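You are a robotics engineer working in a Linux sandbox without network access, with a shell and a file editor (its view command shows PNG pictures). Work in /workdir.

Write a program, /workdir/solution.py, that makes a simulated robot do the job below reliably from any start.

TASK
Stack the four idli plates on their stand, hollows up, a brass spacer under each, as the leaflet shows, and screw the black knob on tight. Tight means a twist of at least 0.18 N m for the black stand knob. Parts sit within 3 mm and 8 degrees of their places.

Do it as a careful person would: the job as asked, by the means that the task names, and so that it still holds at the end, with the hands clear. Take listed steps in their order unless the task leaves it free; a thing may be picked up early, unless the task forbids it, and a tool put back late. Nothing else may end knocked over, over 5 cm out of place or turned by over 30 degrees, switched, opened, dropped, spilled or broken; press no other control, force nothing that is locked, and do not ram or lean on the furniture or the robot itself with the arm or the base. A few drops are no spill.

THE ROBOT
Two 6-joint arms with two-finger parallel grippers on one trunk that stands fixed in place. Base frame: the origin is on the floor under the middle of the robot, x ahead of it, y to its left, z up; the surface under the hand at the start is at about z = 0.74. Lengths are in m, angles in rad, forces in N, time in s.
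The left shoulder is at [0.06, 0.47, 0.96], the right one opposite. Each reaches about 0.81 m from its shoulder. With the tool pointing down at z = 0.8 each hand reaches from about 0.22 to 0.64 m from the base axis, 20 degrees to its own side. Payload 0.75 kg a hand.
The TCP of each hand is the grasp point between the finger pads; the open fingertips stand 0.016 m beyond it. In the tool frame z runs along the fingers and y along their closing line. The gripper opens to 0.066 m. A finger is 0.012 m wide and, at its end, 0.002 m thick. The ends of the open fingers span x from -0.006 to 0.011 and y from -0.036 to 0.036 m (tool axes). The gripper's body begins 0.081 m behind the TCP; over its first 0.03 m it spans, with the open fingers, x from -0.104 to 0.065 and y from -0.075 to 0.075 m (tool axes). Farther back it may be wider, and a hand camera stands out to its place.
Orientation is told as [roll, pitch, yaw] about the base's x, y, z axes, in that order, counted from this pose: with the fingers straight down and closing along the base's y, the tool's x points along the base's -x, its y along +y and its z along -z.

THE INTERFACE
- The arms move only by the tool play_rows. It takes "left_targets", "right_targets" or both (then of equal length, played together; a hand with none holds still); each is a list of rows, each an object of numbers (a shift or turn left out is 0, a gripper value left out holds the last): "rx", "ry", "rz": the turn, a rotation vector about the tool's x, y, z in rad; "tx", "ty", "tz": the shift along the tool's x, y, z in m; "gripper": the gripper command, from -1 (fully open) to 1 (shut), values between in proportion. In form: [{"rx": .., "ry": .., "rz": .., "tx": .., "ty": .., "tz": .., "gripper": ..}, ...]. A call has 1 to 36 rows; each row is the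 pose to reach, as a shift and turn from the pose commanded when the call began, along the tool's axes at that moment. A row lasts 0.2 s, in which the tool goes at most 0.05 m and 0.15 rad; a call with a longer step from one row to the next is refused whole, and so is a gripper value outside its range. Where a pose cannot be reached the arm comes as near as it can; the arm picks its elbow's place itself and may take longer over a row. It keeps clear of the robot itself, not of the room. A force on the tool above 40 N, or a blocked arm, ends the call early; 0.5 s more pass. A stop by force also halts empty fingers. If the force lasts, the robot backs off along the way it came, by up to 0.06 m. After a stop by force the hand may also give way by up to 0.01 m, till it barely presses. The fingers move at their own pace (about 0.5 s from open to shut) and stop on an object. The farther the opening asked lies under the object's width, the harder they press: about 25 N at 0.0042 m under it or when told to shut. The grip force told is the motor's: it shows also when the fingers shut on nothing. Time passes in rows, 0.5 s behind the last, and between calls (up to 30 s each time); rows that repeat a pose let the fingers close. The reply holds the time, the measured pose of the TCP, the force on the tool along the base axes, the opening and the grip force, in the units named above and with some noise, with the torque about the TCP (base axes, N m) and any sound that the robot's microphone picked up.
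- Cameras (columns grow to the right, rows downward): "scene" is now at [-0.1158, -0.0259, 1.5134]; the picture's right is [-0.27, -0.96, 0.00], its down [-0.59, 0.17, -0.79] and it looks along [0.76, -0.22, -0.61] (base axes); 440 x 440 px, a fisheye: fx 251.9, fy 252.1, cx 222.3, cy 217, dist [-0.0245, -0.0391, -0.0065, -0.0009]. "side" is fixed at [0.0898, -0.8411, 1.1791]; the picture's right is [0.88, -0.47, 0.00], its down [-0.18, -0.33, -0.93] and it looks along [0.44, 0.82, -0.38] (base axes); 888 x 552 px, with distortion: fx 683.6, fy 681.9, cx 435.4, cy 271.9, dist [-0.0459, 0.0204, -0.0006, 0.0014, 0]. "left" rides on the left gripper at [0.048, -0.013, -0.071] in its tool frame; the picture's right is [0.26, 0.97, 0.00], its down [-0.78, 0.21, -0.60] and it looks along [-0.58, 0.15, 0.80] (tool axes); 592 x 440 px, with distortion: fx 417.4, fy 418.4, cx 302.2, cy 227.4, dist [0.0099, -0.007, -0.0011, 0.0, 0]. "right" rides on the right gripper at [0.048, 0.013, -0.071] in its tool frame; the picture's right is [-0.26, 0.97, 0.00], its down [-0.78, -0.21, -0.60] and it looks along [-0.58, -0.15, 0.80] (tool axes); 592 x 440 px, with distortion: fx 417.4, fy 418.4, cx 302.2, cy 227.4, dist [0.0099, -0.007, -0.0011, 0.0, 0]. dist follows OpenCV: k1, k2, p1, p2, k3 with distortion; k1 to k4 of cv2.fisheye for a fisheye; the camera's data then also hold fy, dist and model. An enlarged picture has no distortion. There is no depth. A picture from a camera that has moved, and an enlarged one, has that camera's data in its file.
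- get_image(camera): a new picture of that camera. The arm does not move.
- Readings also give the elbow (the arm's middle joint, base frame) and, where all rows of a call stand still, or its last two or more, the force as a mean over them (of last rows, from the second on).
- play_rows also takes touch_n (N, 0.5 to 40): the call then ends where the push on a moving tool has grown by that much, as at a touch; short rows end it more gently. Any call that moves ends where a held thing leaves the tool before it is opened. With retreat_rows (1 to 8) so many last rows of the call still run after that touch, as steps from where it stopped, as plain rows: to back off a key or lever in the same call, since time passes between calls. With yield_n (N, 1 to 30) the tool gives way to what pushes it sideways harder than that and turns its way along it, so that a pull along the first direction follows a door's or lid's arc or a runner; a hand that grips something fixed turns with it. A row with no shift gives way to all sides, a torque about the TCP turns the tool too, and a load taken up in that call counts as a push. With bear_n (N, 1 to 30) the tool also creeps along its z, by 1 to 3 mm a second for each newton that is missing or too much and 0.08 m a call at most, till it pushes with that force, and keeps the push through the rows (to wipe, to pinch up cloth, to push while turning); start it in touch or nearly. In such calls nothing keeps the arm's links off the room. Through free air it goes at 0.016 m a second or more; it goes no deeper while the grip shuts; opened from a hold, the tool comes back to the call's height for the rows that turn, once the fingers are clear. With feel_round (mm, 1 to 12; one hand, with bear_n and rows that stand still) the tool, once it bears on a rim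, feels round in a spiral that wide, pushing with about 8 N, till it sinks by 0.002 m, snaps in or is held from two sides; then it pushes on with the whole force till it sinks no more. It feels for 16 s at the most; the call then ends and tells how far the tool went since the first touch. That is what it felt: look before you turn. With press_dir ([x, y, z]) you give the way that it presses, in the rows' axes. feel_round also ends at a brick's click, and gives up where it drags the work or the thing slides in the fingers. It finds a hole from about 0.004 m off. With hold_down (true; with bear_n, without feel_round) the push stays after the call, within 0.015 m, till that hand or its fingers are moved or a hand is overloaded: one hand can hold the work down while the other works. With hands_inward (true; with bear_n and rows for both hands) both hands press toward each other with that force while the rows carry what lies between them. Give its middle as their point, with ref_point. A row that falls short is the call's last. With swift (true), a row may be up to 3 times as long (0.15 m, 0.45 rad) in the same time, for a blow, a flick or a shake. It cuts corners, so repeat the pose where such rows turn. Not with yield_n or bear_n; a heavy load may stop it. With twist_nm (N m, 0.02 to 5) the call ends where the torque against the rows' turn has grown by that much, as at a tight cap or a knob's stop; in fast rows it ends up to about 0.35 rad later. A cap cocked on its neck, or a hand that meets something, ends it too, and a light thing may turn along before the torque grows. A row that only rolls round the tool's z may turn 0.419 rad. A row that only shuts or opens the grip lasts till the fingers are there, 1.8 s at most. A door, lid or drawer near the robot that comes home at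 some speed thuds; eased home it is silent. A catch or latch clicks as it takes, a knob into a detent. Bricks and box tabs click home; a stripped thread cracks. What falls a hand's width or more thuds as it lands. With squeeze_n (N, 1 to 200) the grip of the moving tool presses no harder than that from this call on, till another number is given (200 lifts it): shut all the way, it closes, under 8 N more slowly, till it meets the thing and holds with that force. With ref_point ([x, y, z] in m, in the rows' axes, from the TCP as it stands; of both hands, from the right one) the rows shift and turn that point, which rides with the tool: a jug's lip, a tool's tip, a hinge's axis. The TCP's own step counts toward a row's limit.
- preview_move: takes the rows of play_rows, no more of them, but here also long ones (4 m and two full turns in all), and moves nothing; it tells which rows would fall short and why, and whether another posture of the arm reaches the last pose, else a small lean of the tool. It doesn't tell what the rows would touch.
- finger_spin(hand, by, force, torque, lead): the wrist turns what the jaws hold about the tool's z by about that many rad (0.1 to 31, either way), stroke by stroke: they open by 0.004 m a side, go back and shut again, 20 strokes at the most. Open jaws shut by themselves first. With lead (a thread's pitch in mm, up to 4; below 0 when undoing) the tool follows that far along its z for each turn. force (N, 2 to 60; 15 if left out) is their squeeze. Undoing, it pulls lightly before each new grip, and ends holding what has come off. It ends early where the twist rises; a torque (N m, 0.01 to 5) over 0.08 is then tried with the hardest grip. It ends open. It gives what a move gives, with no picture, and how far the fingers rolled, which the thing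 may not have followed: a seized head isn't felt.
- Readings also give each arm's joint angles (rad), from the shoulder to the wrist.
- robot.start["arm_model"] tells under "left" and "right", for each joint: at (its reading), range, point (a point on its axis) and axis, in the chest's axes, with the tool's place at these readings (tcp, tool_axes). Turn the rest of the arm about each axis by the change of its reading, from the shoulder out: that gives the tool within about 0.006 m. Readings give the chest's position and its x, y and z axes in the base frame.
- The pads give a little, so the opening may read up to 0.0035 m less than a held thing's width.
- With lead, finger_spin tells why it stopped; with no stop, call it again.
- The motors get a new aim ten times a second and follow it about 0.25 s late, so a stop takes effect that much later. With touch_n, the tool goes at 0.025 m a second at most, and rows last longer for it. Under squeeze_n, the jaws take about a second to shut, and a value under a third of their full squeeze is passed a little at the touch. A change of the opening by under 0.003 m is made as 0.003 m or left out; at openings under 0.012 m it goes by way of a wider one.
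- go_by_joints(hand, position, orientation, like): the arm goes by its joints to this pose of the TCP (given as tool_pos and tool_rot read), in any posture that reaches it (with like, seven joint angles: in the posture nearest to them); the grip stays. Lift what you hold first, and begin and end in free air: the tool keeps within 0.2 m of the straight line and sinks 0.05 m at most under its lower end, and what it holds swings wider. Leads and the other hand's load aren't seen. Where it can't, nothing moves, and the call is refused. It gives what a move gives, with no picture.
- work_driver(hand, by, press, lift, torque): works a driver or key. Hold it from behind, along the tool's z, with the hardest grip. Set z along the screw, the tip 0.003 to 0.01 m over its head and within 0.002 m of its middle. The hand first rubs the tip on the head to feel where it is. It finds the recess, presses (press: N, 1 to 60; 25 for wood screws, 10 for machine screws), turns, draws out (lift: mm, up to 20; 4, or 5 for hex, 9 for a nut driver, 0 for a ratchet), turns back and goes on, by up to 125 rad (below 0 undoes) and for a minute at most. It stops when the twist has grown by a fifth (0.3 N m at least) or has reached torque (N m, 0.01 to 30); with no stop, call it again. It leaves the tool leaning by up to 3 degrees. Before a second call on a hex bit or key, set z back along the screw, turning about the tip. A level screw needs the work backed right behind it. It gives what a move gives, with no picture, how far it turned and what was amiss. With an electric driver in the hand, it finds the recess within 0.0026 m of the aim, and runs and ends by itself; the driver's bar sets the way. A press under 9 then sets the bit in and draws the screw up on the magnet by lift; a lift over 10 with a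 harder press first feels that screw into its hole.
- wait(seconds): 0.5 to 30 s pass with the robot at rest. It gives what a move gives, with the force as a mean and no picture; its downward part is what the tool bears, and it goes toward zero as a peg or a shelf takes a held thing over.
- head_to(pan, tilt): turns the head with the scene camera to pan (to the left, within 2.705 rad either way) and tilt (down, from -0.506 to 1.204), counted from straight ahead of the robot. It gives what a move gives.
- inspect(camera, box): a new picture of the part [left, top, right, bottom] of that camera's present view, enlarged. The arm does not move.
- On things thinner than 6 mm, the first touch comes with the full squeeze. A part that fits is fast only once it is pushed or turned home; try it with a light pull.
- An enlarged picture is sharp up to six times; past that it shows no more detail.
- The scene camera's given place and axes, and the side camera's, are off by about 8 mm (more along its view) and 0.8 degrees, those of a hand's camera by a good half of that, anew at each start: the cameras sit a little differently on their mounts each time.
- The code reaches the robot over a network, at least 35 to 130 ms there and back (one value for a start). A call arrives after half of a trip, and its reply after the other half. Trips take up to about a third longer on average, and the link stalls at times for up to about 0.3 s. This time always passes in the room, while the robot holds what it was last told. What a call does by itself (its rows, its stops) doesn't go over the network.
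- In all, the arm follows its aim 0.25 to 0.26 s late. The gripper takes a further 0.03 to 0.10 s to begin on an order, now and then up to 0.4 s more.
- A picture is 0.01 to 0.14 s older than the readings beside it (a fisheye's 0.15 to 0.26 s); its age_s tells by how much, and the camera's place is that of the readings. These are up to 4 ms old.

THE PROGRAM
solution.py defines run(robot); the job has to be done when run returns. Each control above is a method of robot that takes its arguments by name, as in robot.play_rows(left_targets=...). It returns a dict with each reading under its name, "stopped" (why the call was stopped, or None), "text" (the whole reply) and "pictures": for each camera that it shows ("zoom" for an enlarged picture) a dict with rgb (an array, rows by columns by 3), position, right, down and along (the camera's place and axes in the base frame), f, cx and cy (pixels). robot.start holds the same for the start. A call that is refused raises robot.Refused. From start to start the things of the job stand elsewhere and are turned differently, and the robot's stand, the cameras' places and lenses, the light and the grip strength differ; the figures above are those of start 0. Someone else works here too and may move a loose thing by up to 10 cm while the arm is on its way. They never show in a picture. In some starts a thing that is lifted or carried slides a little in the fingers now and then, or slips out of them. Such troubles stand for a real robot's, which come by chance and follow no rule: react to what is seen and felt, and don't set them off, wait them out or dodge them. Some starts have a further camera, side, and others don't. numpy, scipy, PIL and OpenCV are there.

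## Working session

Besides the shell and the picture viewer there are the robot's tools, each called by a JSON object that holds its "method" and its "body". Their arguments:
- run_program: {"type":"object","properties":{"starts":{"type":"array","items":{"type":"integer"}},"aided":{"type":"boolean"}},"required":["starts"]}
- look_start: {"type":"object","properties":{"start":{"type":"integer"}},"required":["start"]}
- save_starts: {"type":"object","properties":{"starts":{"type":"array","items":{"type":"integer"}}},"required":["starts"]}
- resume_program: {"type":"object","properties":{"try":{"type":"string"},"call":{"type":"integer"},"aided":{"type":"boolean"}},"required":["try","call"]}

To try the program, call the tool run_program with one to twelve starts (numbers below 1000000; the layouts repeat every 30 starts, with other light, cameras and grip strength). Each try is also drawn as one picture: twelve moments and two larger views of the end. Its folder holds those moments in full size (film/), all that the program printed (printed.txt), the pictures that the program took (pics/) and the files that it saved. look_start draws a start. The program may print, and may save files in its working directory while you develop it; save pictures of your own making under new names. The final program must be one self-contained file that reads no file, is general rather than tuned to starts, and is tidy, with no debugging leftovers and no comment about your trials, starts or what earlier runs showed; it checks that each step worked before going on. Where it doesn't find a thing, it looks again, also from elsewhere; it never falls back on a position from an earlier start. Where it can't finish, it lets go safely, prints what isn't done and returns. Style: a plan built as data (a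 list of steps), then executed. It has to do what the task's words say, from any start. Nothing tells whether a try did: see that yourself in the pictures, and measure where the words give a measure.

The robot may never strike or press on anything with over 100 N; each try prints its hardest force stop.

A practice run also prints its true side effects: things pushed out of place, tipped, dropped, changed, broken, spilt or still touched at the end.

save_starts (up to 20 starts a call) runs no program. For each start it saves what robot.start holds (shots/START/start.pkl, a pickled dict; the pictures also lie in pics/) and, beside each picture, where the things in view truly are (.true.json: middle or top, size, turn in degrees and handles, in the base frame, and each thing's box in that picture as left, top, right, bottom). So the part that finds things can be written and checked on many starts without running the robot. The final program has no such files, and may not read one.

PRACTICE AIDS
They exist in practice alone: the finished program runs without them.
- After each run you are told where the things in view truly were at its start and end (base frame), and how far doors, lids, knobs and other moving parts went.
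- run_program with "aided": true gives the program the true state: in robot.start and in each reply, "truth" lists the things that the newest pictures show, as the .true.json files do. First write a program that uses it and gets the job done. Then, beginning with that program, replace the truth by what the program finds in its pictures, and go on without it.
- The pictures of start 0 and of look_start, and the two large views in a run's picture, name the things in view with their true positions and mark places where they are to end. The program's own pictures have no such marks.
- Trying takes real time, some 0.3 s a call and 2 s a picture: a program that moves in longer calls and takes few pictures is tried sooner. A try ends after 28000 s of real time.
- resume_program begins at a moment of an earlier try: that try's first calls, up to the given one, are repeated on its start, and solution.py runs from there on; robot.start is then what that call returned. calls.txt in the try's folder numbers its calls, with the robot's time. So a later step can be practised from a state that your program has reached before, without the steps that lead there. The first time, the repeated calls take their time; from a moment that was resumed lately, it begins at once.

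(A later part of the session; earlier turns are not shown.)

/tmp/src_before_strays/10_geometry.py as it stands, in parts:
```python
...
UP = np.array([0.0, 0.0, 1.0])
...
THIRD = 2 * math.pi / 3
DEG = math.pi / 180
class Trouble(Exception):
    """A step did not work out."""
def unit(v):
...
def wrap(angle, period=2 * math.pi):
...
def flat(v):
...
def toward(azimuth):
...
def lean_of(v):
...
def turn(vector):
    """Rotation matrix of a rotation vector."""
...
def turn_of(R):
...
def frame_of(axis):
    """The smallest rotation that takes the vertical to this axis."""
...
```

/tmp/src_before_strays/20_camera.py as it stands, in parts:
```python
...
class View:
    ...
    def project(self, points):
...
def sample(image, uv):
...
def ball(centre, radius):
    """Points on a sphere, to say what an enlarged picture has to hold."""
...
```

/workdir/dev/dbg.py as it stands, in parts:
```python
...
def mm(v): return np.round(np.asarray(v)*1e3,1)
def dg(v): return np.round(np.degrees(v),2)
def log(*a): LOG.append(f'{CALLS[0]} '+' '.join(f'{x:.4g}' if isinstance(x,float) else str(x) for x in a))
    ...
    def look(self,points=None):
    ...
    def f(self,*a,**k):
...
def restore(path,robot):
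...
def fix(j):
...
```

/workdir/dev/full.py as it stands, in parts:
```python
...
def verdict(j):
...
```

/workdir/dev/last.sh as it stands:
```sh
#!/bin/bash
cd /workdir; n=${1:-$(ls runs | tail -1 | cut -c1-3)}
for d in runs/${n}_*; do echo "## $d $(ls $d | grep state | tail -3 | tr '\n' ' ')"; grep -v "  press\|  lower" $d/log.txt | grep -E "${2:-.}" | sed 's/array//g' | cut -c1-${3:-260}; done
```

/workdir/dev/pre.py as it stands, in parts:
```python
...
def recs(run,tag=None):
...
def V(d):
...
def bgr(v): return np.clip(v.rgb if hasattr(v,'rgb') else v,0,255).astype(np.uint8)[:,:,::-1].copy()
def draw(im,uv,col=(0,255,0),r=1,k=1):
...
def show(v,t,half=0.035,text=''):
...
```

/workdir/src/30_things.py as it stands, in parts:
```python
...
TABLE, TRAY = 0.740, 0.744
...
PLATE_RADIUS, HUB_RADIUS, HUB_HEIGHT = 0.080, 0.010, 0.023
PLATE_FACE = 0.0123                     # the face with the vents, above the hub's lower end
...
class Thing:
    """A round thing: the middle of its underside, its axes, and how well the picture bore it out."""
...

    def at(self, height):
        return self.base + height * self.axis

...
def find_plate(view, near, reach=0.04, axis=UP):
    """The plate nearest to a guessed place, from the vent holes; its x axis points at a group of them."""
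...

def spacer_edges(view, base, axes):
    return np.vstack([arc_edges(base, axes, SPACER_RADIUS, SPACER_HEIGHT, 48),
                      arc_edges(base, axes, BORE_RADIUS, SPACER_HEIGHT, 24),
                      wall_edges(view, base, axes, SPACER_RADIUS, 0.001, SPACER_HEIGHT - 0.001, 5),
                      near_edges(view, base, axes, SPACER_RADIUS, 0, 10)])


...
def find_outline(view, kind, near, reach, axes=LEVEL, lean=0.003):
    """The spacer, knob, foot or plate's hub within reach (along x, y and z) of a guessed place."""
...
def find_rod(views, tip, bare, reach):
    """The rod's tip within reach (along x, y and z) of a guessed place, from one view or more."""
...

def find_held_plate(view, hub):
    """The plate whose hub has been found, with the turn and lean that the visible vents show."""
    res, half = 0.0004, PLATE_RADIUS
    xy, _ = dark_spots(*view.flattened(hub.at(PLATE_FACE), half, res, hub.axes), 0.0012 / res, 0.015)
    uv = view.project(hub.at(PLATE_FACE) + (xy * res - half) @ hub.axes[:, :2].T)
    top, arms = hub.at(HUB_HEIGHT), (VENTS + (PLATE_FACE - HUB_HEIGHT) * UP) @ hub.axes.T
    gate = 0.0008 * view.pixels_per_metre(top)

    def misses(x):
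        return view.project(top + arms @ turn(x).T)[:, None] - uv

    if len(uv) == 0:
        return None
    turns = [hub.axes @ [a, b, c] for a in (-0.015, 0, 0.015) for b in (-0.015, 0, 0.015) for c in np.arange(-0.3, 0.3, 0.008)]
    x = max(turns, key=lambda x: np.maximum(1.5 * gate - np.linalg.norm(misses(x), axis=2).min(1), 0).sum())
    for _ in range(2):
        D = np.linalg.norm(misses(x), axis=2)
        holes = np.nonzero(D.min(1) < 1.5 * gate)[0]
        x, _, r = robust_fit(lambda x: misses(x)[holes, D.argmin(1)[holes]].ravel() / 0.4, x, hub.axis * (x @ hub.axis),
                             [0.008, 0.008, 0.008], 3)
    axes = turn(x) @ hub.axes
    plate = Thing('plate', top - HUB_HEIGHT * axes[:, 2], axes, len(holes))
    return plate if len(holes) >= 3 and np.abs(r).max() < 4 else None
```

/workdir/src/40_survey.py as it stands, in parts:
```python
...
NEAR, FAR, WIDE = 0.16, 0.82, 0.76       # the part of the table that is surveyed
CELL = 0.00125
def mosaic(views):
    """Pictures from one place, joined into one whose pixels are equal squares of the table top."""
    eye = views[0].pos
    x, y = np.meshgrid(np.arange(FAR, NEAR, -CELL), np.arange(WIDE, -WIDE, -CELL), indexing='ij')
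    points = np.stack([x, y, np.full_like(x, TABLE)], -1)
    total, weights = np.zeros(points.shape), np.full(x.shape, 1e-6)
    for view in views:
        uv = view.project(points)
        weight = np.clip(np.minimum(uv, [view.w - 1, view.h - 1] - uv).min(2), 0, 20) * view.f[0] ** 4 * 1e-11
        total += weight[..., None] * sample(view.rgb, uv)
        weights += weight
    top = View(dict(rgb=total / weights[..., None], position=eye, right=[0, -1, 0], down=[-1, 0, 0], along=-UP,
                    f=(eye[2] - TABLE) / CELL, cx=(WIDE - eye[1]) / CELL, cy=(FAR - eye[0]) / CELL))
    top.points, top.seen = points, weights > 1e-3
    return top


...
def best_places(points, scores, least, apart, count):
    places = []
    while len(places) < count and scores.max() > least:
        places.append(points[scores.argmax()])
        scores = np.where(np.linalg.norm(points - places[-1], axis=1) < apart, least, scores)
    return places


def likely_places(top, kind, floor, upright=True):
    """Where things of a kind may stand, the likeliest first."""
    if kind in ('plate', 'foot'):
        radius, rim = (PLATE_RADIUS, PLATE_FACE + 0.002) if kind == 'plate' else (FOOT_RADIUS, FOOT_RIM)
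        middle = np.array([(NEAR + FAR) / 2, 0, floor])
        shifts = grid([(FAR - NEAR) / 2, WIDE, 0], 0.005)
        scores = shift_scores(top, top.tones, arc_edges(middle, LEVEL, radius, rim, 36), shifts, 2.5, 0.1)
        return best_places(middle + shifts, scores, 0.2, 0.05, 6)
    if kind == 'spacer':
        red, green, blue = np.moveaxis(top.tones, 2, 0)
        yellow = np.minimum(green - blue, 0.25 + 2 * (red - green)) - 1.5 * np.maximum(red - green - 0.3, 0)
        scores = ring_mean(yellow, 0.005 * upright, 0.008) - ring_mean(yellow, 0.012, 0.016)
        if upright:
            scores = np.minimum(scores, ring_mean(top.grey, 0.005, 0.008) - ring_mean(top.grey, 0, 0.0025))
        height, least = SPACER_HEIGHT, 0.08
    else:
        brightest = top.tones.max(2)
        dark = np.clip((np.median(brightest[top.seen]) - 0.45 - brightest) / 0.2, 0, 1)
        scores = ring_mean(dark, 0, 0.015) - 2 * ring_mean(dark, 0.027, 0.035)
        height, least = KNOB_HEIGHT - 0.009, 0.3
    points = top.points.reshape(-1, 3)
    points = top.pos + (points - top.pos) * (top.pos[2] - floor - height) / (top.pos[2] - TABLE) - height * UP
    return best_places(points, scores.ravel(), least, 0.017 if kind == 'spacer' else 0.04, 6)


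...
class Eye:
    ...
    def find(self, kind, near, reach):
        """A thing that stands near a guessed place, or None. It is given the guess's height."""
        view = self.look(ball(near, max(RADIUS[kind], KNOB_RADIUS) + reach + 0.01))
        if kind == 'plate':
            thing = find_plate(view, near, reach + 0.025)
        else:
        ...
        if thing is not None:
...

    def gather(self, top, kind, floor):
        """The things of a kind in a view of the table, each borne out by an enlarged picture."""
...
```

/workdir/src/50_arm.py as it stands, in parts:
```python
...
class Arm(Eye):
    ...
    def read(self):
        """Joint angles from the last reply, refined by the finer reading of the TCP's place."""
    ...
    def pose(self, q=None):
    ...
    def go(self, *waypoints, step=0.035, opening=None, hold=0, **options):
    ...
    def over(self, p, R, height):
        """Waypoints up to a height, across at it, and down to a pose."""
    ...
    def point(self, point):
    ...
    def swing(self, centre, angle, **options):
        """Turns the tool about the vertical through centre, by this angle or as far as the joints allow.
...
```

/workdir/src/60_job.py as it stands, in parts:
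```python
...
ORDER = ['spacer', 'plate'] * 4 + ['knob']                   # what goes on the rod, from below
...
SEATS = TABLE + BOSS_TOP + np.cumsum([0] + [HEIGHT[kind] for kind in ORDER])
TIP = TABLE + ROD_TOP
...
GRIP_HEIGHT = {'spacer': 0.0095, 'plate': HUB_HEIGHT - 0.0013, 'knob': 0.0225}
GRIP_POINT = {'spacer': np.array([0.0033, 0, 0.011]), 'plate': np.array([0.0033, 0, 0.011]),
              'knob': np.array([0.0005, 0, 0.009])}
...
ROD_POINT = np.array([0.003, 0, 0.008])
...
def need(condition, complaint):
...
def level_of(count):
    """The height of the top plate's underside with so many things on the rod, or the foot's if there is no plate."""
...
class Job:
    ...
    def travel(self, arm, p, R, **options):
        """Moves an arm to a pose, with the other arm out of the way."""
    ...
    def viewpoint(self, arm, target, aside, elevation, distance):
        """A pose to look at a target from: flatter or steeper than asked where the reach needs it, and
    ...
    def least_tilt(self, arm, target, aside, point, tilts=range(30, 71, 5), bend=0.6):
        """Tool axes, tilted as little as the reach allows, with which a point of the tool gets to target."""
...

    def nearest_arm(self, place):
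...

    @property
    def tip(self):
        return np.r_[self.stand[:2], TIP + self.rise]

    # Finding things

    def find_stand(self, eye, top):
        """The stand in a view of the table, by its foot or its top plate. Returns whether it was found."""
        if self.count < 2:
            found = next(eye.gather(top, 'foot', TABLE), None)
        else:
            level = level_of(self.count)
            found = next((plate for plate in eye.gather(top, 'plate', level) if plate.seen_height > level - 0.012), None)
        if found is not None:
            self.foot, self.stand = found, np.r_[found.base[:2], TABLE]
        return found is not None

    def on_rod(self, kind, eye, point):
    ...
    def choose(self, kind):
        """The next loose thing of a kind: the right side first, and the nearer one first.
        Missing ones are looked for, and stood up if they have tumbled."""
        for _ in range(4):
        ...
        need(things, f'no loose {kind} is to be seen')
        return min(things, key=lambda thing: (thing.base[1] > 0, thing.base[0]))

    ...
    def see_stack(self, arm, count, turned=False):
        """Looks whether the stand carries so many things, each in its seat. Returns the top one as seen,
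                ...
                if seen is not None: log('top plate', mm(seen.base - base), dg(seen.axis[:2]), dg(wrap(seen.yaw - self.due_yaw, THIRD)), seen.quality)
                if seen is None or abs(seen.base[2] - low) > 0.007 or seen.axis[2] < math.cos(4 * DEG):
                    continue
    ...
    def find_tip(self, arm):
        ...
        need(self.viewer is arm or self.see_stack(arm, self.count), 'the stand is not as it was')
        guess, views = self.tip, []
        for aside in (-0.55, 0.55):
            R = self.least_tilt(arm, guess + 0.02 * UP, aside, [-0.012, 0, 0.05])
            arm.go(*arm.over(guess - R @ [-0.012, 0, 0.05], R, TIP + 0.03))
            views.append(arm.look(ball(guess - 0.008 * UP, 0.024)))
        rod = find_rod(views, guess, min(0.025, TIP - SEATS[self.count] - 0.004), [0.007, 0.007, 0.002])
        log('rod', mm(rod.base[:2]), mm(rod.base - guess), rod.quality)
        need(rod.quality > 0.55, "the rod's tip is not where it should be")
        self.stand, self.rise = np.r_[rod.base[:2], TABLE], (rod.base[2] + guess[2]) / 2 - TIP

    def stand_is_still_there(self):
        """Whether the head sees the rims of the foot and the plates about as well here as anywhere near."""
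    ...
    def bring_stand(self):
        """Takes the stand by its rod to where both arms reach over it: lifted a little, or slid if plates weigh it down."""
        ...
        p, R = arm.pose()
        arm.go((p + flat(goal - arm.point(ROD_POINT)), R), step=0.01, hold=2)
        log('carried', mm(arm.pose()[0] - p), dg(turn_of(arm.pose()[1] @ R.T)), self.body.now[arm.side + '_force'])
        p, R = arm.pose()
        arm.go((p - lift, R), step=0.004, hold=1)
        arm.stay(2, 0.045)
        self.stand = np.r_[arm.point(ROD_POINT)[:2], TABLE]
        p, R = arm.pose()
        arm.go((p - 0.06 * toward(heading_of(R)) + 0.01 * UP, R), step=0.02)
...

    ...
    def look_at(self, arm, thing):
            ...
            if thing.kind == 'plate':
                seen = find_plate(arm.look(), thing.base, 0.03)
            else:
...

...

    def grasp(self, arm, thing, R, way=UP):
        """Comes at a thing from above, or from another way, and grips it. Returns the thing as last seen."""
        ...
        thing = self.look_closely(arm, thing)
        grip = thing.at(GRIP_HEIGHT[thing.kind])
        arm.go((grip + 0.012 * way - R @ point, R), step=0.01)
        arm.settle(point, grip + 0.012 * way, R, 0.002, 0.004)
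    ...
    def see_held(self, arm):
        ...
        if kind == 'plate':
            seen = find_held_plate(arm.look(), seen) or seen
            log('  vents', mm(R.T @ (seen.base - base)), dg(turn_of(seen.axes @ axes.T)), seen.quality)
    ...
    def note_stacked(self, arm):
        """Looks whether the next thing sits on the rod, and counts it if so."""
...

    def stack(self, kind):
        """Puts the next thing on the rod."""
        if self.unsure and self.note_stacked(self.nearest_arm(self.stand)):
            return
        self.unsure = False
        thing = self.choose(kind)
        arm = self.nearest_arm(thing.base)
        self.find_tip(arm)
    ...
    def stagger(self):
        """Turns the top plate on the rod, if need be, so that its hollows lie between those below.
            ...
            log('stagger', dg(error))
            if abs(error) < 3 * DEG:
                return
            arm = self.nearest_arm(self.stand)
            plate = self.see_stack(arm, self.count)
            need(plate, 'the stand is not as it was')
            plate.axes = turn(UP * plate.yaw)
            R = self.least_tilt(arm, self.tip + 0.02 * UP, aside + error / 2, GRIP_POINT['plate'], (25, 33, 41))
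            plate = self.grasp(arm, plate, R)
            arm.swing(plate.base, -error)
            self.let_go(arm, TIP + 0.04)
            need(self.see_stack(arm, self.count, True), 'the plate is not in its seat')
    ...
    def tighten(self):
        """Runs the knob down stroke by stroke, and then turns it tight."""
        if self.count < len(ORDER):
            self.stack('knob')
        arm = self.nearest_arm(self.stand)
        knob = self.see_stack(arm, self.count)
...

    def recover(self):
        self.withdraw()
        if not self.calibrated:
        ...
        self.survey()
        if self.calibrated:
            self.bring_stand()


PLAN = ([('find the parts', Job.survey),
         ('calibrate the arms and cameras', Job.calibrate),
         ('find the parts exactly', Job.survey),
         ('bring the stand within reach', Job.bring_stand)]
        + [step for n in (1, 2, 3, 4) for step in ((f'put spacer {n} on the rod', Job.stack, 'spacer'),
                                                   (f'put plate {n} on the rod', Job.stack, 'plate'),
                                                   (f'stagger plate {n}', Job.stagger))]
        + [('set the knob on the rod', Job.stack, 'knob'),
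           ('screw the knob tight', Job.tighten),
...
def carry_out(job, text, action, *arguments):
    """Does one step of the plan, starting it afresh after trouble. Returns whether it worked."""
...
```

View /tmp/a.png

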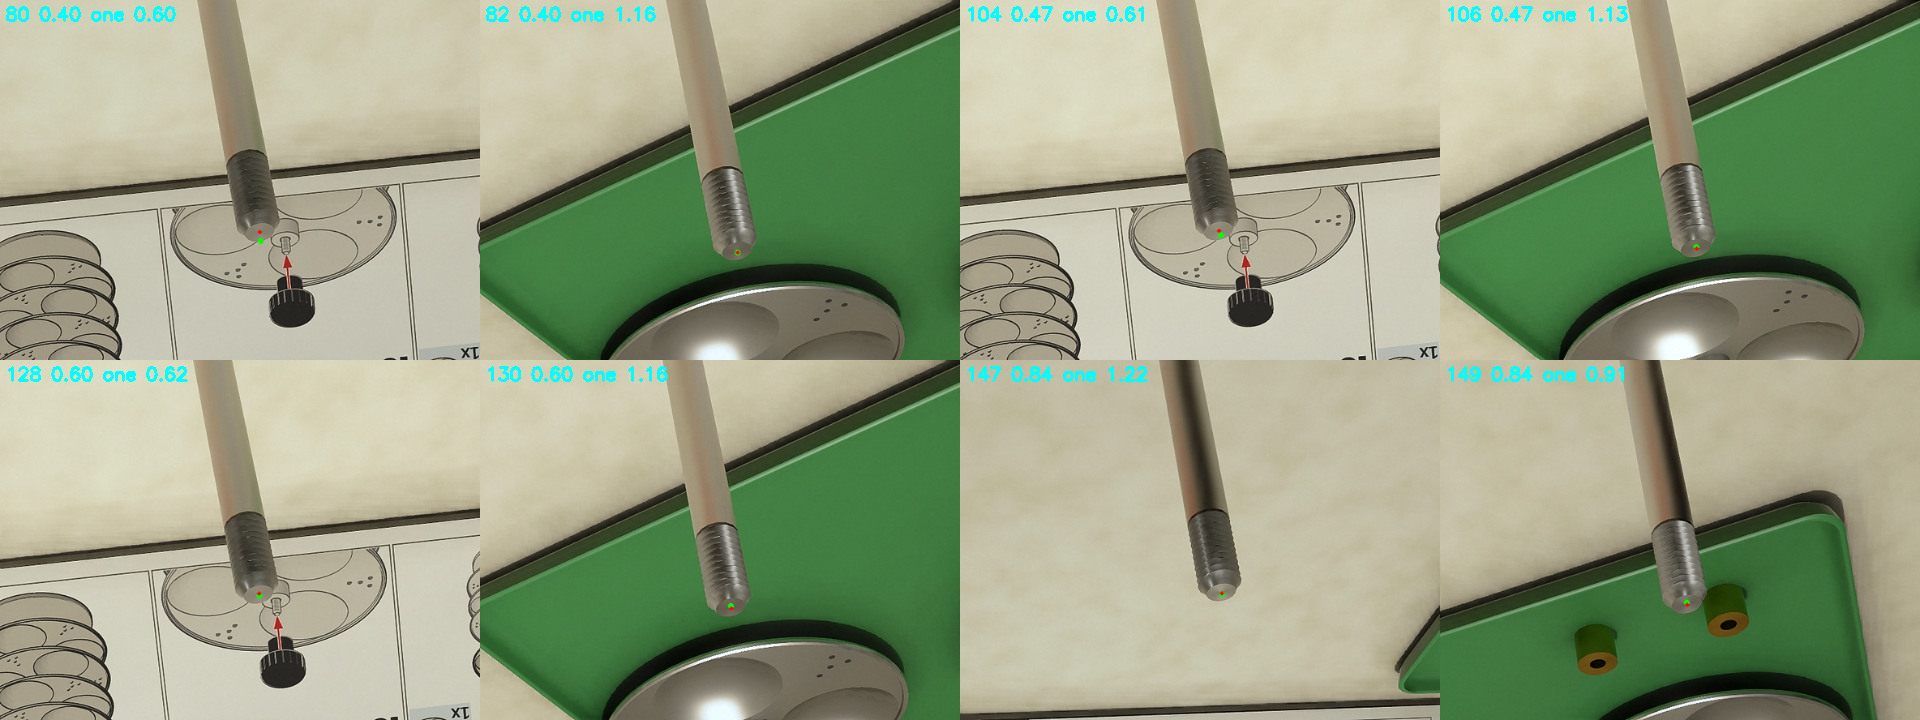

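```bash
cd /workdir; cp -r src /tmp/src_051; python3 - <<'EOF'
def edit(p,*pairs):
    s=open(p).read()
    for a,b in pairs:
        assert s.count(a)==1,a
        s=s.replace(a,b)
    open(p,'w').write(s)
edit('src/40_survey.py',
('''    x, y = np.meshgrid(np.arange(FAR, NEAR, -CELL), np.arange(WIDE, -WIDE, -CELL), indexing='ij')
    points = np.stack([x, y, np.full_like(x, TABLE)], -1)
    total, weights = np.zeros(points.shape), np.full(x.shape, 1e-6)
    for view in views:
        uv = view.project(points)
        weight = np.clip(np.minimum(uv, [view.w - 1, view.h - 1] - uv).min(2), 0, 20) * view.f[0] ** 4 * 1e-11
        total += weight[..., None] * sample(view.rgb, uv)
        weights += weight
''','''    x, y = np.meshgrid(np.arange(FAR, NEAR, -CELL), np.arange(WIDE, -WIDE, -CELL), indexing='ij', sparse=True)
    points = np.stack(np.broadcast_arrays(x, y, TABLE), -1)
    total, weights = np.zeros(points.shape, np.float32), np.full(points.shape[:2], 1e-6, np.float32)
    for view, band in itertools.product(views, np.array_split(np.arange(len(points)), 10)):
        uv = view.project(points[band])
        weight = np.clip(np.minimum(uv, [view.w - 1, view.h - 1] - uv).min(2), 0, 20) * view.f[0] ** 4 * 1e-11
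        total[band] += weight[..., None] * sample(view.rgb, uv)
        weights[band] += weight
'''),
('''        places.append(points[scores.argmax()])
        scores = np.where(np.linalg.norm(points - places[-1], axis=1) < apart, least, scores)
''','''        places.append(points[scores.argmax()].copy())
        scores = np.where(np.hypot(points[:, 0] - places[-1][0], points[:, 1] - places[-1][1]) < apart, least, scores)
'''),
('''    points = top.points.reshape(-1, 3)
    points = top.pos + (points - top.pos) * (top.pos[2] - floor - height) / (top.pos[2] - TABLE) - height * UP
    return best_places(points, scores.ravel(), least, 0.017 if kind == 'spacer' else 0.04, 6)
''','''    nearer = (top.pos[2] - floor - height) / (top.pos[2] - TABLE)
    places = best_places(top.points.reshape(-1, 3), scores.ravel(), least, 0.018 if kind == 'spacer' else 0.04, 6)
    return [top.pos + (place - top.pos) * nearer - height * UP for place in places]
'''),
("thing = find_plate(view, near, reach + 0.025)","thing = find_loose_plate(view, near, reach + 0.025)"))
edit('src/30_things.py',
('''def spacer_edges(view''','''def find_loose_plate(view, near, reach):
    """The plate near a guessed place, whether it lies level or leans on something."""
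    found = []
    for axis in [UP] + [UP + 0.5 * toward(k * THIRD / 2) for k in range(6)]:
        found.append(find_plate(view, near, reach, unit(axis)))
        if found[-1] and found[-1].quality >= 8:
            break
    return max(filter(None, found), key=lambda plate: plate.quality, default=None)


def spacer_edges(view'''),
('''def find_held_plate(view, hub):
    """The plate whose hub has been found, with the turn and lean that the visible vents show."""''',
'''def find_turn(view, hub, reach=0.3):
    """The plate whose hub's place is known, with the turn and lean that the visible vents show."""'''),
("np.arange(-0.3, 0.3, 0.008)","np.arange(-reach, reach, 0.008)"))
edit('src/60_job.py',
("find_held_plate(arm.look(), seen)","find_turn(arm.look(), seen)"),
("seen = find_plate(arm.look(), thing.base, 0.03)","seen = find_loose_plate(arm.look(), thing.base, 0.04)"),
('''        if self.count < 2:
            found = next(eye.gather(top, 'foot', TABLE), None)
        else:
            level = level_of(self.count)
            found = next((plate for plate in eye.gather(top, 'plate', level) if plate.seen_height > level - 0.012), None)
        if found is not None:
            self.foot, self.stand = found, np.r_[found.base[:2], TABLE]
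        return found is not None
''','''        for level in sorted({level_of(self.count + self.unsure), level_of(self.count)}, reverse=True):
            for thing in eye.gather(top, 'plate' if level > TABLE else 'foot', level):
                if thing.seen_height > level - 0.012 and not thing.leans:
                    self.foot, self.stand = thing, np.r_[thing.base[:2], TABLE]
                    return True
        return False
'''),
('''        """The next loose thing of a kind: the right side first, and the nearer one first.
''','''        """The next loose thing of a kind: one that leans first, then the right side, and the nearer one first.
'''),
("(thing.base[1] > 0, thing.base[0]))","(not thing.leans, thing.base[1] > 0, thing.base[0]))"),
("seen.axis[2] < math.cos(4 * DEG)","lean_of(seen.axis) > 6 * DEG"),
('''        guess, views = self.tip, []
        for aside in (-0.55, 0.55):
            R = self.least_tilt(arm, guess + 0.02 * UP, aside, [-0.012, 0, 0.05])
            arm.go(*arm.over(guess - R @ [-0.012, 0, 0.05], R, TIP + 0.03))
            views.append(arm.look(ball(guess - 0.008 * UP, 0.024)))
        rod = find_rod(views, guess, min(0.025, TIP - SEATS[self.count] - 0.004), [0.007, 0.007, 0.002])
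        log('rod', mm(rod.base[:2]), mm(rod.base - guess), rod.quality)
        need(rod.quality > 0.55, "the rod's tip is not where it should be")
        self.stand, self.rise = np.r_[rod.base[:2], TABLE], (rod.base[2] + guess[2]) / 2 - TIP
''','''        guess, point = self.tip, np.array([-0.012, 0, 0.05])
        for sides in ((-0.55, 0.55), (0.75, -0.2), (-0.75, 0.25)):
            views = []
            for aside in sides:
                R = self.least_tilt(arm, guess + 0.02 * UP, aside, point)
                arm.go(*arm.over(guess - R @ point, R, TIP + 0.03))
                views.append(arm.look(ball(guess - 0.008 * UP, 0.024)))
            rod = find_rod(views, guess, min(0.025, TIP - SEATS[self.count] - 0.004), [0.007, 0.007, 0.002])
            log('rod', mm(rod.base[:2]), mm(rod.base - guess), rod.quality)
            if rod.quality > 0.55:
                self.stand, self.rise = np.r_[rod.base[:2], TABLE], (rod.base[2] + guess[2]) / 2 - TIP
                return
            need(self.stand_is_still_there(), 'the stand has been moved')
        raise Trouble("the rod's tip is not where it should be")
'''),
('''        arm.go((p + flat(goal - arm.point(ROD_POINT)), R), step=0.01, hold=2)
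        log('carried', mm(arm.pose()[0] - p), dg(turn_of(arm.pose()[1] @ R.T)), self.body.now[arm.side + '_force'])
        p, R = arm.pose()
        arm.go((p - lift, R), step=0.004, hold=1)
''','''        try:
            arm.go((p + flat(goal - arm.point(ROD_POINT)), R), step=0.01, hold=2)
        finally:
            log('carried', mm(arm.pose()[0] - p), dg(turn_of(arm.pose()[1] @ R.T)), self.body.now[arm.side + '_force'])
            p, R = arm.pose()
            arm.go((p - lift, R), step=0.004, hold=1)
'''),
('''    def grasp(self, arm, thing, R, way=UP):''','''    def grasp(self, arm, thing, R, way=UP, deeper=0.0):'''),
('''        grip = thing.at(GRIP_HEIGHT[thing.kind])
        arm.go((grip + 0.012''','''        grip = thing.at(GRIP_HEIGHT[thing.kind] - deeper)
        arm.go((grip + 0.012'''),
('''    def stack(self, kind):
        """Puts the next thing on the rod."""
        if self.unsure and self.note_stacked(self.nearest_arm(self.stand)):
            return
        self.unsure = False
        thing = self.choose(kind)
''','''    def stack(self, number):
        """Puts the thing with this number, counted from below, on the rod, unless it has got on already."""
        if self.count >= number:
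            return
        kind = ORDER[self.count]
        thing = self.choose(kind)
'''),
('''            plate = self.see_stack(arm, self.count)
            need(plate, 'the stand is not as it was')
            plate.axes = turn(UP * plate.yaw)
            R = self.least_tilt(arm, self.tip + 0.02 * UP, aside + error / 2, GRIP_POINT['plate'], (25, 33, 41))
            plate = self.grasp(arm, plate, R)
            arm.swing(plate.base, -error)
''','''            top = self.see_stack(arm, self.count)
            need(top, 'the stand is not as it was')
            R = self.least_tilt(arm, self.tip + 0.02 * UP, aside + error / 2, GRIP_POINT['plate'], (25, 33, 41))
            to_hub = (GRIP_HEIGHT['spacer'] + HUB_HEIGHT - GRIP_HEIGHT['plate']) * (top.kind == 'spacer')
            top = self.grasp(arm, Thing(top.kind, top.base), R, deeper=to_hub)
            arm.swing(top.base, -error)
'''),
('''        if self.count < len(ORDER):
            self.stack('knob')
''','''        self.stack(len(ORDER))
'''),
('''    def recover(self):
''','''    def see_plate_below(self, arm):
        """Reads off the vents of the plate under the top one how the top one should be turned."""
        below = Thing('plate', np.r_[self.stand[:2], level_of(self.count - 2)])
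        for aside in (0, 0.55, -0.55):
            self.travel(arm, *self.viewpoint(arm, below.at(PLATE_FACE), aside, 25 * DEG, 0.27))
            seen = find_turn(arm.look(ball(below.base, PLATE_RADIUS)), below, THIRD / 2)
            log('below', seen and (dg(wrap(seen.yaw + THIRD / 2 - self.due_yaw, THIRD)), seen.quality))
            if seen and seen.quality >= 4:
                self.due_yaw = seen.yaw + THIRD / 2
                return

    def take_stock(self):
        """Looks whether one more thing has got on the rod, and puts the top plate right if it has been turned."""
        arm, due_yaw = self.nearest_arm(self.stand), self.due_yaw
        if not (self.unsure and self.note_stacked(arm)):
            need(self.see_stack(arm, self.count), 'the stand is not as it was')
        self.unsure = False
        if 4 <= self.count < len(ORDER) and abs(wrap(self.due_yaw - due_yaw, THIRD / 2)) > 2 * DEG:
            self.see_plate_below(arm)

    def recover(self):
'''),
('''        if self.calibrated:
            self.bring_stand()
''','''        if self.calibrated and self.count < len(ORDER):
            self.take_stock()
            self.bring_stand()
            if self.count < len(ORDER):
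                self.stagger()
'''),
("Job.stack, 'spacer')","Job.stack, 2 * n - 1)"),("Job.stack, 'plate')","Job.stack, 2 * n)"),("Job.stack, 'knob')","Job.stack, len(ORDER))"))
edit('src/30_things.py',
('''    def at(self, height):
        return self.base''','''    @property
    def leans(self):
        return lean_of(self.axis) > 12 * DEG

    def at(self, height):
        return self.base'''))
EOF
sed -i 's/find_held_plate/find_turn/g' dev/*.py
python3 /tmp/m.py | tail -9
cat > /tmp/a.py <<'EOF'
exec(open('/workdir/dev/pre.py').read())
for d in recs('051_start76'):
    L=d['loc']
    if d['tag']=='find' and L.get('kind')=='plate' and 365<d['call']<512:
        t=time.process_time(); p=find_loose_plate(V(d),L['near'],0.037); t=time.process_time()-t
        print(d['call'],d['side'],mm(L['near']),p and (mm(p.base),dg(p.axis[:2]),p.quality),round(t,2))
    if d['tag']=='look_at' and d['call']>500 and L['thing']['kind']=='plate':
        p=find_loose_plate(V(d),L['thing']['base'],0.04); print(d['call'],'look',mm(L['thing']['base']),p and (mm(p.base),dg(p.axis[:2]),p.quality))
EOF
python3 /tmp/a.py | sed 's/array//g'
```

```text
mosaic               keep 32 peak 48 MB 0.29s
likely plate         keep 0 peak 33 MB 0.22s
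likely spacer        keep 0 peak 22 MB 0.10s
likely knob          keep 0 peak 24 MB 0.10s
free_room            keep 2 peak 36 MB 0.07s
rod                  keep 0 peak 42 MB 0.33s
mount                keep 0 peak 19 MB 0.13s
held                 keep 0 peak 31 MB 0.16s
rss 246
371 head [380. -55. 809.] (([380. , -54.2, 809.7]), ([-0.11,  4.29]), 11) 0.05
373 head [500. 270. 744.] (([502.2, 271.8, 741.3]), ([-0.14,  0.4 ]), 12) 0.05
374 head [365. -55. 744.] None 0.26
375 head [420. -55. 744.] None 0.27
376 head [355.  90. 744.] (([365.6,  84.3, 770.2]), ([-2.38, 28.8 ]), 12) 0.15
377 head [ 690. -150.  744.] None 0.26
378 head [ 605. -605.  744.] None 0.19
505 left [390.  35. 744.] None 0.24
506 left [ 410. -120.  744.] None 0.2
507 left [ 465. -275.  744.] None 0.2
508 left [ 420. -355.  744.] None 0.2
509 left [ 525. -235.  744.] None 0.2
510 left [360.  95. 744.] (([366.6,  82.8, 764.5]), ([-5.53, 17.22]), 8) 0.04
516 look [373.4  72.8 744. ] (([363.8,  84.7, 771.3]), ([-5.68, 27.66]), 8)
556 look [372.8  74.9 744. ] (([363.5,  84.3, 771. ]), ([-4.72, 28.02]), 12)
595 look [371.8  73.8 744. ] (([364.5,  84.3, 771.3]), ([-4.98, 28.03]), 12)
635 look [372.6  73.3 744. ] (([363.6,  84.4, 770.8]), ([-4.78, 28.03]), 12)
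637 look [372.6  73.3 744. ] (([363.8,  83.3, 770.3]), ([-4.63, 28.13]), 12)
```

```bash
cd /workdir; python3 - <<'EOF'
def edit(p,*pairs):
    s=open(p).read()
    for a,b in pairs:
        assert s.count(a)==1,a
        s=s.replace(a,b)
    open(p,'w').write(s)
edit('src/30_things.py',
('''    return max(filter(None, found), key=lambda plate: plate.quality, default=None)


def spacer''','''    plate = max(filter(None, found), key=lambda plate: plate.quality, default=None)
    if plate and lean_of(plate.axis) > 5 * DEG:
        return find_plate(view, plate.base, 0.02, plate.axis) or plate
    return plate


def spacer'''))
edit('src/60_job.py',
('''            if self.count < len(ORDER):
                self.stagger()
''','''            self.stagger()
'''),
("if 4 <= self.count < len(ORDER) and abs","if self.count >= 4 and abs"),
("if abs(error) < 3 * DEG:","if abs(error) < 3 * DEG or self.count == len(ORDER):"))
EOF
python3 /tmp/a.py | sed 's/array//g' | grep -v None; ls runs/051_start92 runs/051_start76 runs/051_start68 | grep state | tr '\n' ' '
cat > dev/s2.py <<'EOF'
import glob
RUN,CALL=open('/workdir/dev/which').read().split()
@guarded
def run(robot):
    path=glob.glob(f'/workdir/runs/{RUN}/state_{int(CALL):04d}*')[0]
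    j=fix(restore(path,robot))
    first=int(path.split('_')[-1][:-4])
    for step in PLAN[first:first+5]:
        if not carry_out(j,*step): break
    verdict(j)
EOF
echo 051_start73 379 > dev/which; dev/build.sh dev/s2.py
```

```text
371 head [380. -55. 809.] (([380. , -54.2, 809.7]), ([-0.11,  4.29]), 11) 0.08
373 head [500. 270. 744.] (([502.2, 271.8, 741.3]), ([-0.14,  0.4 ]), 12) 0.06
376 head [355.  90. 744.] (([365.7,  84.3, 770.1]), ([-2.38, 28.8 ]), 12) 0.18
510 left [360.  95. 744.] (([365.9,  82.9, 771.3]), ([-4.88, 28.12]), 12) 0.09
516 look [373.4  72.8 744. ] (([363.7,  84.4, 770.9]), ([-4.82, 28.05]), 11)
556 look [372.8  74.9 744. ] (([363.5,  84.3, 771. ]), ([-4.69, 27.99]), 12)
595 look [371.8  73.8 744. ] (([364.5,  84.3, 771.3]), ([-5.01, 28.06]), 12)
635 look [372.6  73.3 744. ] (([363.6,  84.4, 770.8]), ([-4.76, 28.03]), 12)
637 look [372.6  73.3 744. ] (([363.8,  83.3, 770.4]), ([-4.64, 28.13]), 12)
state_0017_1.pkl state_0035_2.pkl state_0052_3.pkl state_0069_4.pkl state_0114_5.pkl state_0152_6.pkl state_0201_8.pkl state_0242_9.pkl state_0331_11.pkl state_0017_1.pkl state_0035_2.pkl state_0052_3.pkl state_0070_4.pkl state_0126_5.pkl state_0182_6.pkl state_0229_8.pkl state_0282_9.pkl state_0338_11.pkl state_0453_12.pkl state_0497_14.pkl state_0664_15.pkl state_0707_17.pkl state_0806_18.pkl state_0808_19.pkl state_0017_1.pkl state_0035_2.pkl state_0052_3.pkl state_0072_4.pkl state_0117_5.pkl state_0169_6.pkl state_0207_8.pkl state_0249_9.pkl state_0297_11.pkl state_0341_12.pkl state_0382_14.pkl state_0424_15.pkl state_0471_17.pkl state_0549_18.pkl state_0551_19.pkl 
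```

{"method": "resume_program", "body": {"try": "051_start73", "call": 379, "aided": true}}

```text
start 73: the program ran to its end; ended at 571 s after 166 calls; force stops 0; side effects: none; picture: runs/052_start73/film.png
truly, at the start (base frame, m): idli stand foot middle [0.393, -0.025, 0.83], turned -77.0 degrees; brass spacer middle [0.284, 0.205, 0.751], turned -98.0 degrees; idli plate middle [0.343, 0.335, 0.755], turned -98.0 degrees; brass spacer middle [0.295, -0.225, 0.751], turned -90.0 degrees; idli plate middle [0.334, -0.362, 0.755], turned -65.0 degrees; brass spacer middle [0.344, 0.196, 0.751], turned -98.0 degrees; idli plate middle [0.505, 0.239, 0.755], turned -48.0 degrees; brass spacer middle [0.355, -0.225, 0.751], turned -90.0 degrees; idli plate middle [0.508, -0.29, 0.755], turned -15.0 degrees; black stand knob middle [0.489, -0.493, 0.754], turned -85.0 degrees; green drying tray middle [0.422, 0.281, 0.746], turned -98.0 degrees; orange drying tray middle [0.42, -0.32, 0.746], turned -90.0 degrees
truly, at the end (base frame, m): idli stand foot middle [0.378, -0.044, 0.83], turned -78.0 degrees; brass spacer middle [0.378, -0.044, 0.839], turned -57.0 degrees; idli plate middle [0.378, -0.043, 0.858], turned -99.0 degrees; brass spacer middle [0.377, -0.044, 0.763], turned -32.0 degrees; idli plate middle [0.377, -0.044, 0.782], turned 21.0 degrees; brass spacer middle [0.378, -0.043, 0.877], turned -78.0 degrees; idli plate middle [0.378, -0.044, 0.896], turned -38.0 degrees; brass spacer middle [0.378, -0.043, 0.801], turned -26.0 degrees; idli plate middle [0.378, -0.043, 0.82], turned -39.0 degrees; black stand knob middle [0.489, -0.493, 0.754], turned -85.0 degrees; orange drying tray middle [0.42, -0.32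, 0.746], turned -90.0 degrees; green drying tray middle [0.422, 0.281, 0.746], turned -98.0 degrees; yellow napkin middle [0.611, -0.61, 0.746], its own corners [[0.536, -0.608, 0.741], [0.434, -0.704, 0.742], [0.621, -0.548, 0.742], [0.805, -0.543, 0.749]], 54% lying open
Trouble in the step "put plate 3 on the rod": stopped in row 1 (left hand): the held thing left the tool; the commanded pose is now the measured one
Trouble in the step "put plate 4 on the rod": the plate does not stand where it seemed to
Traceback (most recent call last):
  File "solution.py", line 1979, in run
    try: f(robot)
         ~^^^^^^^
  File "solution.py", line 2037, in run
    verdict(j)
    ^^^^^^^
NameError: name 'verdict' is not defined
```

```bash
cd /workdir; dev/last.sh "" "=====|TROU|VERD|top plate|below|stagger|survey|Trace" 200; echo 051_start76 338 > dev/which
```

```text
## runs/052_start73 
401 TROUBLE put plate 3 on the rod stopped in row 1 (left hand): the held thing left the tool; the commanded pose is now the measured one 
416 survey [380.7 -42.4 740. ] [('spacer', ([345.8, 197. ]), 0.92), ('plate', ([505.5, 240. ]), 12), ('plate', ([ 756.5, -143.3]), 6), ('knob', ([ 490.4, -488.3]), 1.0)]
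418 top plate [-1.   0.1 -2.7] [0.01 0.52] 59.59 10
418 stagger -0.41
418 stagger -0.41
421 top plate [-0.2  0.3 -0.7] [ 0.07 -0.13] 0.16 12
464 top plate [ 0.7 -0.2  0. ] [ 0.08 -0.03] -0.48 12
468 top plate [-0.5  0.8 -3.2] [0.07 0.54] -0.84 10
477 TROUBLE put plate 4 on the rod the plate does not stand where it seemed to 
488 survey [380.7 -42.4 740. ] [('plate', ([505.5, 240. ]), 12), ('knob', ([ 490.4, -488.3]), 1.0)]
490 top plate [-0.9  0.2 -3. ] [-0.01  0.56] -0.64 10
491 stagger -0.41
494 top plate [-0.7  0.7 -1.1] [ 0.16 -0.14] 0.27 12
545 top plate [ 0.8 -1.2 -0.1] [ 0.06 -0.03] -59.18 12
545 stagger 0.82
545 Traceback (most recent call last):
```

{"method": "resume_program", "body": {"try": "051_start76", "call": 338, "aided": true}}

```text
start 76: the program ran to its end; ended at 442 s after 140 calls; force stops 0; side effects: none; picture: runs/053_start76/film.png
truly, at the start (base frame, m): idli stand foot middle [0.489, 0.042, 0.83], turned -9.0 degrees; brass spacer middle [0.281, 0.218, 0.751], turned -93.0 degrees; idli plate middle [0.327, 0.353, 0.755], turned -93.0 degrees; brass spacer middle [0.295, -0.225, 0.751], turned -90.0 degrees; idli plate middle [0.334, -0.362, 0.755], turned -65.0 degrees; brass spacer middle [0.341, 0.215, 0.751], turned -93.0 degrees; idli plate middle [0.497, 0.272, 0.755], turned -43.0 degrees; brass spacer middle [0.355, -0.225, 0.751], turned -90.0 degrees; idli plate middle [0.508, -0.29, 0.755], turned -15.0 degrees; black stand knob middle [0.475, -0.418, 0.758], turned -90.0 degrees; green drying tray middle [0.411, 0.306, 0.746], turned -93.0 degrees; orange drying tray middle [0.42, -0.32, 0.746], turned -90.0 degrees; idli stand leaflet middle [0.729, -0.036, 0.873], turned -91.0 degrees
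truly, at the end (base frame, m): idli stand foot middle [0.379, -0.054, 0.83], turned -10.0 degrees; brass spacer middle [0.378, -0.054, 0.84], turned -40.0 degrees; idli plate middle [0.308, 0.07, 0.782], turned 123.0 degrees; brass spacer middle [0.379, -0.054, 0.763], turned -33.0 degrees; idli plate middle [0.379, -0.054, 0.782], turned 16.0 degrees; brass spacer middle [0.341, 0.215, 0.751], turned -93.0 degrees; idli plate middle [0.497, 0.272, 0.755], turned -43.0 degrees; brass spacer middle [0.379, -0.054, 0.801], turned -26.0 degrees; idli plate middle [0.379, -0.054, 0.821], turned 85.0 degrees; black stand knob middle [0.475, -0.418, 0.758], turned -90.0 degrees; orange drying tray middle [0.42, -0.32, 0.746], turned -90.0 degrees; green drying tray middle [0.411, 0.306, 0.746], turned -93.0 degrees; idli stand leaflet middle [0.729, -0.036, 0.873], turned -91.0 degrees
Trouble in the step "put plate 3 on the rod": stopped in row 32 (left hand): the held thing left the tool; the commanded pose is now the measured one
Trouble in the step "put plate 3 on the rod": the spacer is not before the fingers
Trouble in the step "put plate 3 on the rod": the stand is not as it was
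Trouble in the step "put plate 3 on the rod": the spacer is not before the fingers
Trouble in the step "put plate 3 on the rod": the spacer is not before the fingers
Traceback (most recent call last):
  File "solution.py", line 1979, in run
    try: f(robot)
         ~^^^^^^^
  File "solution.py", line 2037, in run
    verdict(j)
    ^^^^^^^
NameError: name 'verdict' is not defined
```

```bash
cd /workdir; dev/last.sh "" "=====|TROU|VERD|top plate|below|stagger|survey|Trace|look|close" 200
```

```text
## runs/053_start76 
344 look plate [-0.2  0.1  0.2] [ 0.06 -0.05] 12
346 close [ 0.2  0.4 -0.3] 0.9583 0.06
353 TROUBLE put plate 3 on the rod stopped in row 32 (left hand): the held thing left the tool; the commanded pose is now the measured one 
376 survey [380.4 -53.  740. ] [('spacer', ([343.8, 215.2]), 0.95), ('plate', ([499.8, 270.9]), 12), ('plate', ([326.7,  74.5]), 12), ('knob', ([ 475.9, -419.6]), 0.98)]
378 top plate [  1.   -2.3 -37.2] [-2.17  3.22] 8.41 12
380 top plate [  0.6  -1.2 -36.9] [-2.15  3.18] 8.48 12
382 top plate [  1.1  -2.3 -37.3] [-2.16  3.24] 8.45 12
384 top plate [ 0.9 -1.7  0.9] [-2.14  3.18] 8.43 12
387 below None
389 below (-6.49, 4)
389 stagger 8.53
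391 top plate [-0.  -0.   0.8] [-2.11  3.19] 8.52 12
394 close [ 0.  -0.7 -0.3] 0.3933 0.26
394 TROUBLE put plate 3 on the rod the spacer is not before the fingers 
412 survey [380.4 -53.  740. ] [('spacer', ([343.8, 215.2]), 0.93), ('plate', ([499.8, 270.9]), 12), ('plate', ([326.7,  74.5]), 12), ('knob', ([ 475.9, -419.6]), 0.97)]
414 top plate [ 1.1 -1.6  0.8] [-2.13  3.15] 8.53 12
417 top plate [ 0.8 -1.   1.1] [-2.13  3.11] 8.53 12
420 top plate [ 1.1 -2.1  0.8] [-2.15  3.21] 8.55 12
421 TROUBLE put plate 3 on the rod the stand is not as it was 
438 survey [380.4 -53.  740. ] [('spacer', ([343.7, 215.2]), 0.93), ('plate', ([499.8, 270.9]), 12), ('plate', ([326.7,  74.5]), 12), ('knob', ([ 475.9, -419.6]), 0.98)]
440 top plate [ 0.6 -1.8  0.9] [-2.11  3.17] 8.56 12
441 stagger 8.53
443 top plate [0.1 0.  0.6] [-2.1   3.16] 8.5 12
446 close [0.  0.5 0. ] 0.3696 0.39
446 TROUBLE put plate 3 on the rod the spacer is not before the fingers 
464 survey [380.4 -53.  740. ] [('spacer', ([343.8, 215.2]), 0.96), ('plate', ([499.8, 270.9]), 12), ('plate', ([326.7,  74.5]), 12), ('knob', ([ 475.8, -419.7]), 0.97)]
466 top plate [ 1.  -1.5  0.9] [-2.16  3.1 ] 8.54 12
469 top plate [ 0.6 -1.4  0.9] [-2.11  3.15] 8.55 12
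472 top plate [ 1.1 -2.2  0.7] [-2.1  3.2] 8.5 12
473 stagger 8.53
475 top plate [-0.2  0.6  1. ] [-2.14  3.15] 8.58 12
478 close [ 0.5  0.8 -1.1] 0.3913 0.25
478 TROUBLE put plate 3 on the rod the spacer is not before the fingers 
478 Traceback (most recent call last):
```

```bash
cd /workdir; cat > /tmp/a.py <<'EOF'
exec(open('/workdir/dev/pre.py').read())
ims=[]
for d in recs('053'):
    L=d['loc']; v=None
    if d['tag']=='look_closely' and L['thing']['kind']=='spacer':
        v=V(d); b=L['thing']['base']; reach=[0.005,0.005,0.002]
    if d['tag']=='see_stack' and L.get('kind')=='spacer' and L['base'][2]>L['low']+0.01 and d['call'] in (385,415,418):
        v=V(d); b=L['base']; reach=[0.002,0.002,0.004]
    if v is None: continue
    r=[find_outline(v,'spacer',b,reach),find_outline(v,'spacer',b,reach,lean=0.1),find_outline(v,'spacer',b,reach,frame_of(unit([-0.037,0.055,1])))]
    print(d['call'],[(mm(t.base-b),dg(t.axis[:2]),round(t.quality,2)) for t in r])
    im=bgr(v); draw(im,v.project(spacer_edges(v,r[0].base,r[0].axes)[:,:3]),r=1); ims.append(im)
cv2.imwrite('/tmp/a.png',np.vstack([np.hstack(ims[:3]),np.hstack(ims[3:6])]))
for d in recs('052','find'):
    if d['loc']['kind']=='plate' and d['loc']['near'][0]>0.65:
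        p=find_loose_plate(V(d),d['loc']['near'],0.037); print(d['call'],p and (mm(p.base),dg(p.axis),p.quality))
EOF
python3 /tmp/a.py | sed 's/array//g'
```

```text
385 [(([-0.6,  1.3, -0.2]), ([-0.13,  0.25]), 0.47), (([-0. ,  0.8, -0.3]), ([-2.12,  3.17]), 0.77), (([-0. ,  0.8, -0.3]), ([-2.12,  3.15]), 0.77)]
394 [(([ 0. , -0.7, -0.3]), ([-0.15,  0.21]), 0.39), (([ 0.7, -1.2, -0.5]), ([-2.2,  3. ]), 0.76), (([ 0.6, -1.2, -0.5]), ([-2.14,  3.1 ]), 0.76)]
415 [(([-0.9,  0.5, -0.1]), ([-0.09,  0.22]), 0.45), (([-0.1,  0.2, -0.4]), ([-2.09,  3.18]), 0.76), (([-0.1,  0.2, -0.4]), ([-2.11,  3.16]), 0.76)]
418 [(([-0.6,  1.9,  0.7]), ([-0.08,  0.12]), 0.4), (([-0.1,  1.1,  0.8]), ([-2.21,  3.01]), 0.82), (([-0.1,  1. ,  0.9]), ([-2.14,  3.11]), 0.79)]
446 [(([0. , 0.5, 0. ]), ([-0.23,  0.32]), 0.37), (([ 0.5, -0. , -0. ]), ([-2.08,  3.06]), 0.77), (([ 0.5, -0.1, -0. ]), ([-2.1 ,  3.11]), 0.77)]
478 [(([ 0.5,  0.8, -1.1]), ([-0.13,  0.21]), 0.39), (([ 0.6, -0.3, -0.4]), ([-2.1 ,  3.09]), 0.78), (([ 0.6, -0.3, -0.4]), ([-2.11,  3.12]), 0.79)]
415 (([ 707.1, -134.2,  789.9]), ([-19.93,  -0.85,  53.71]), 6)
```

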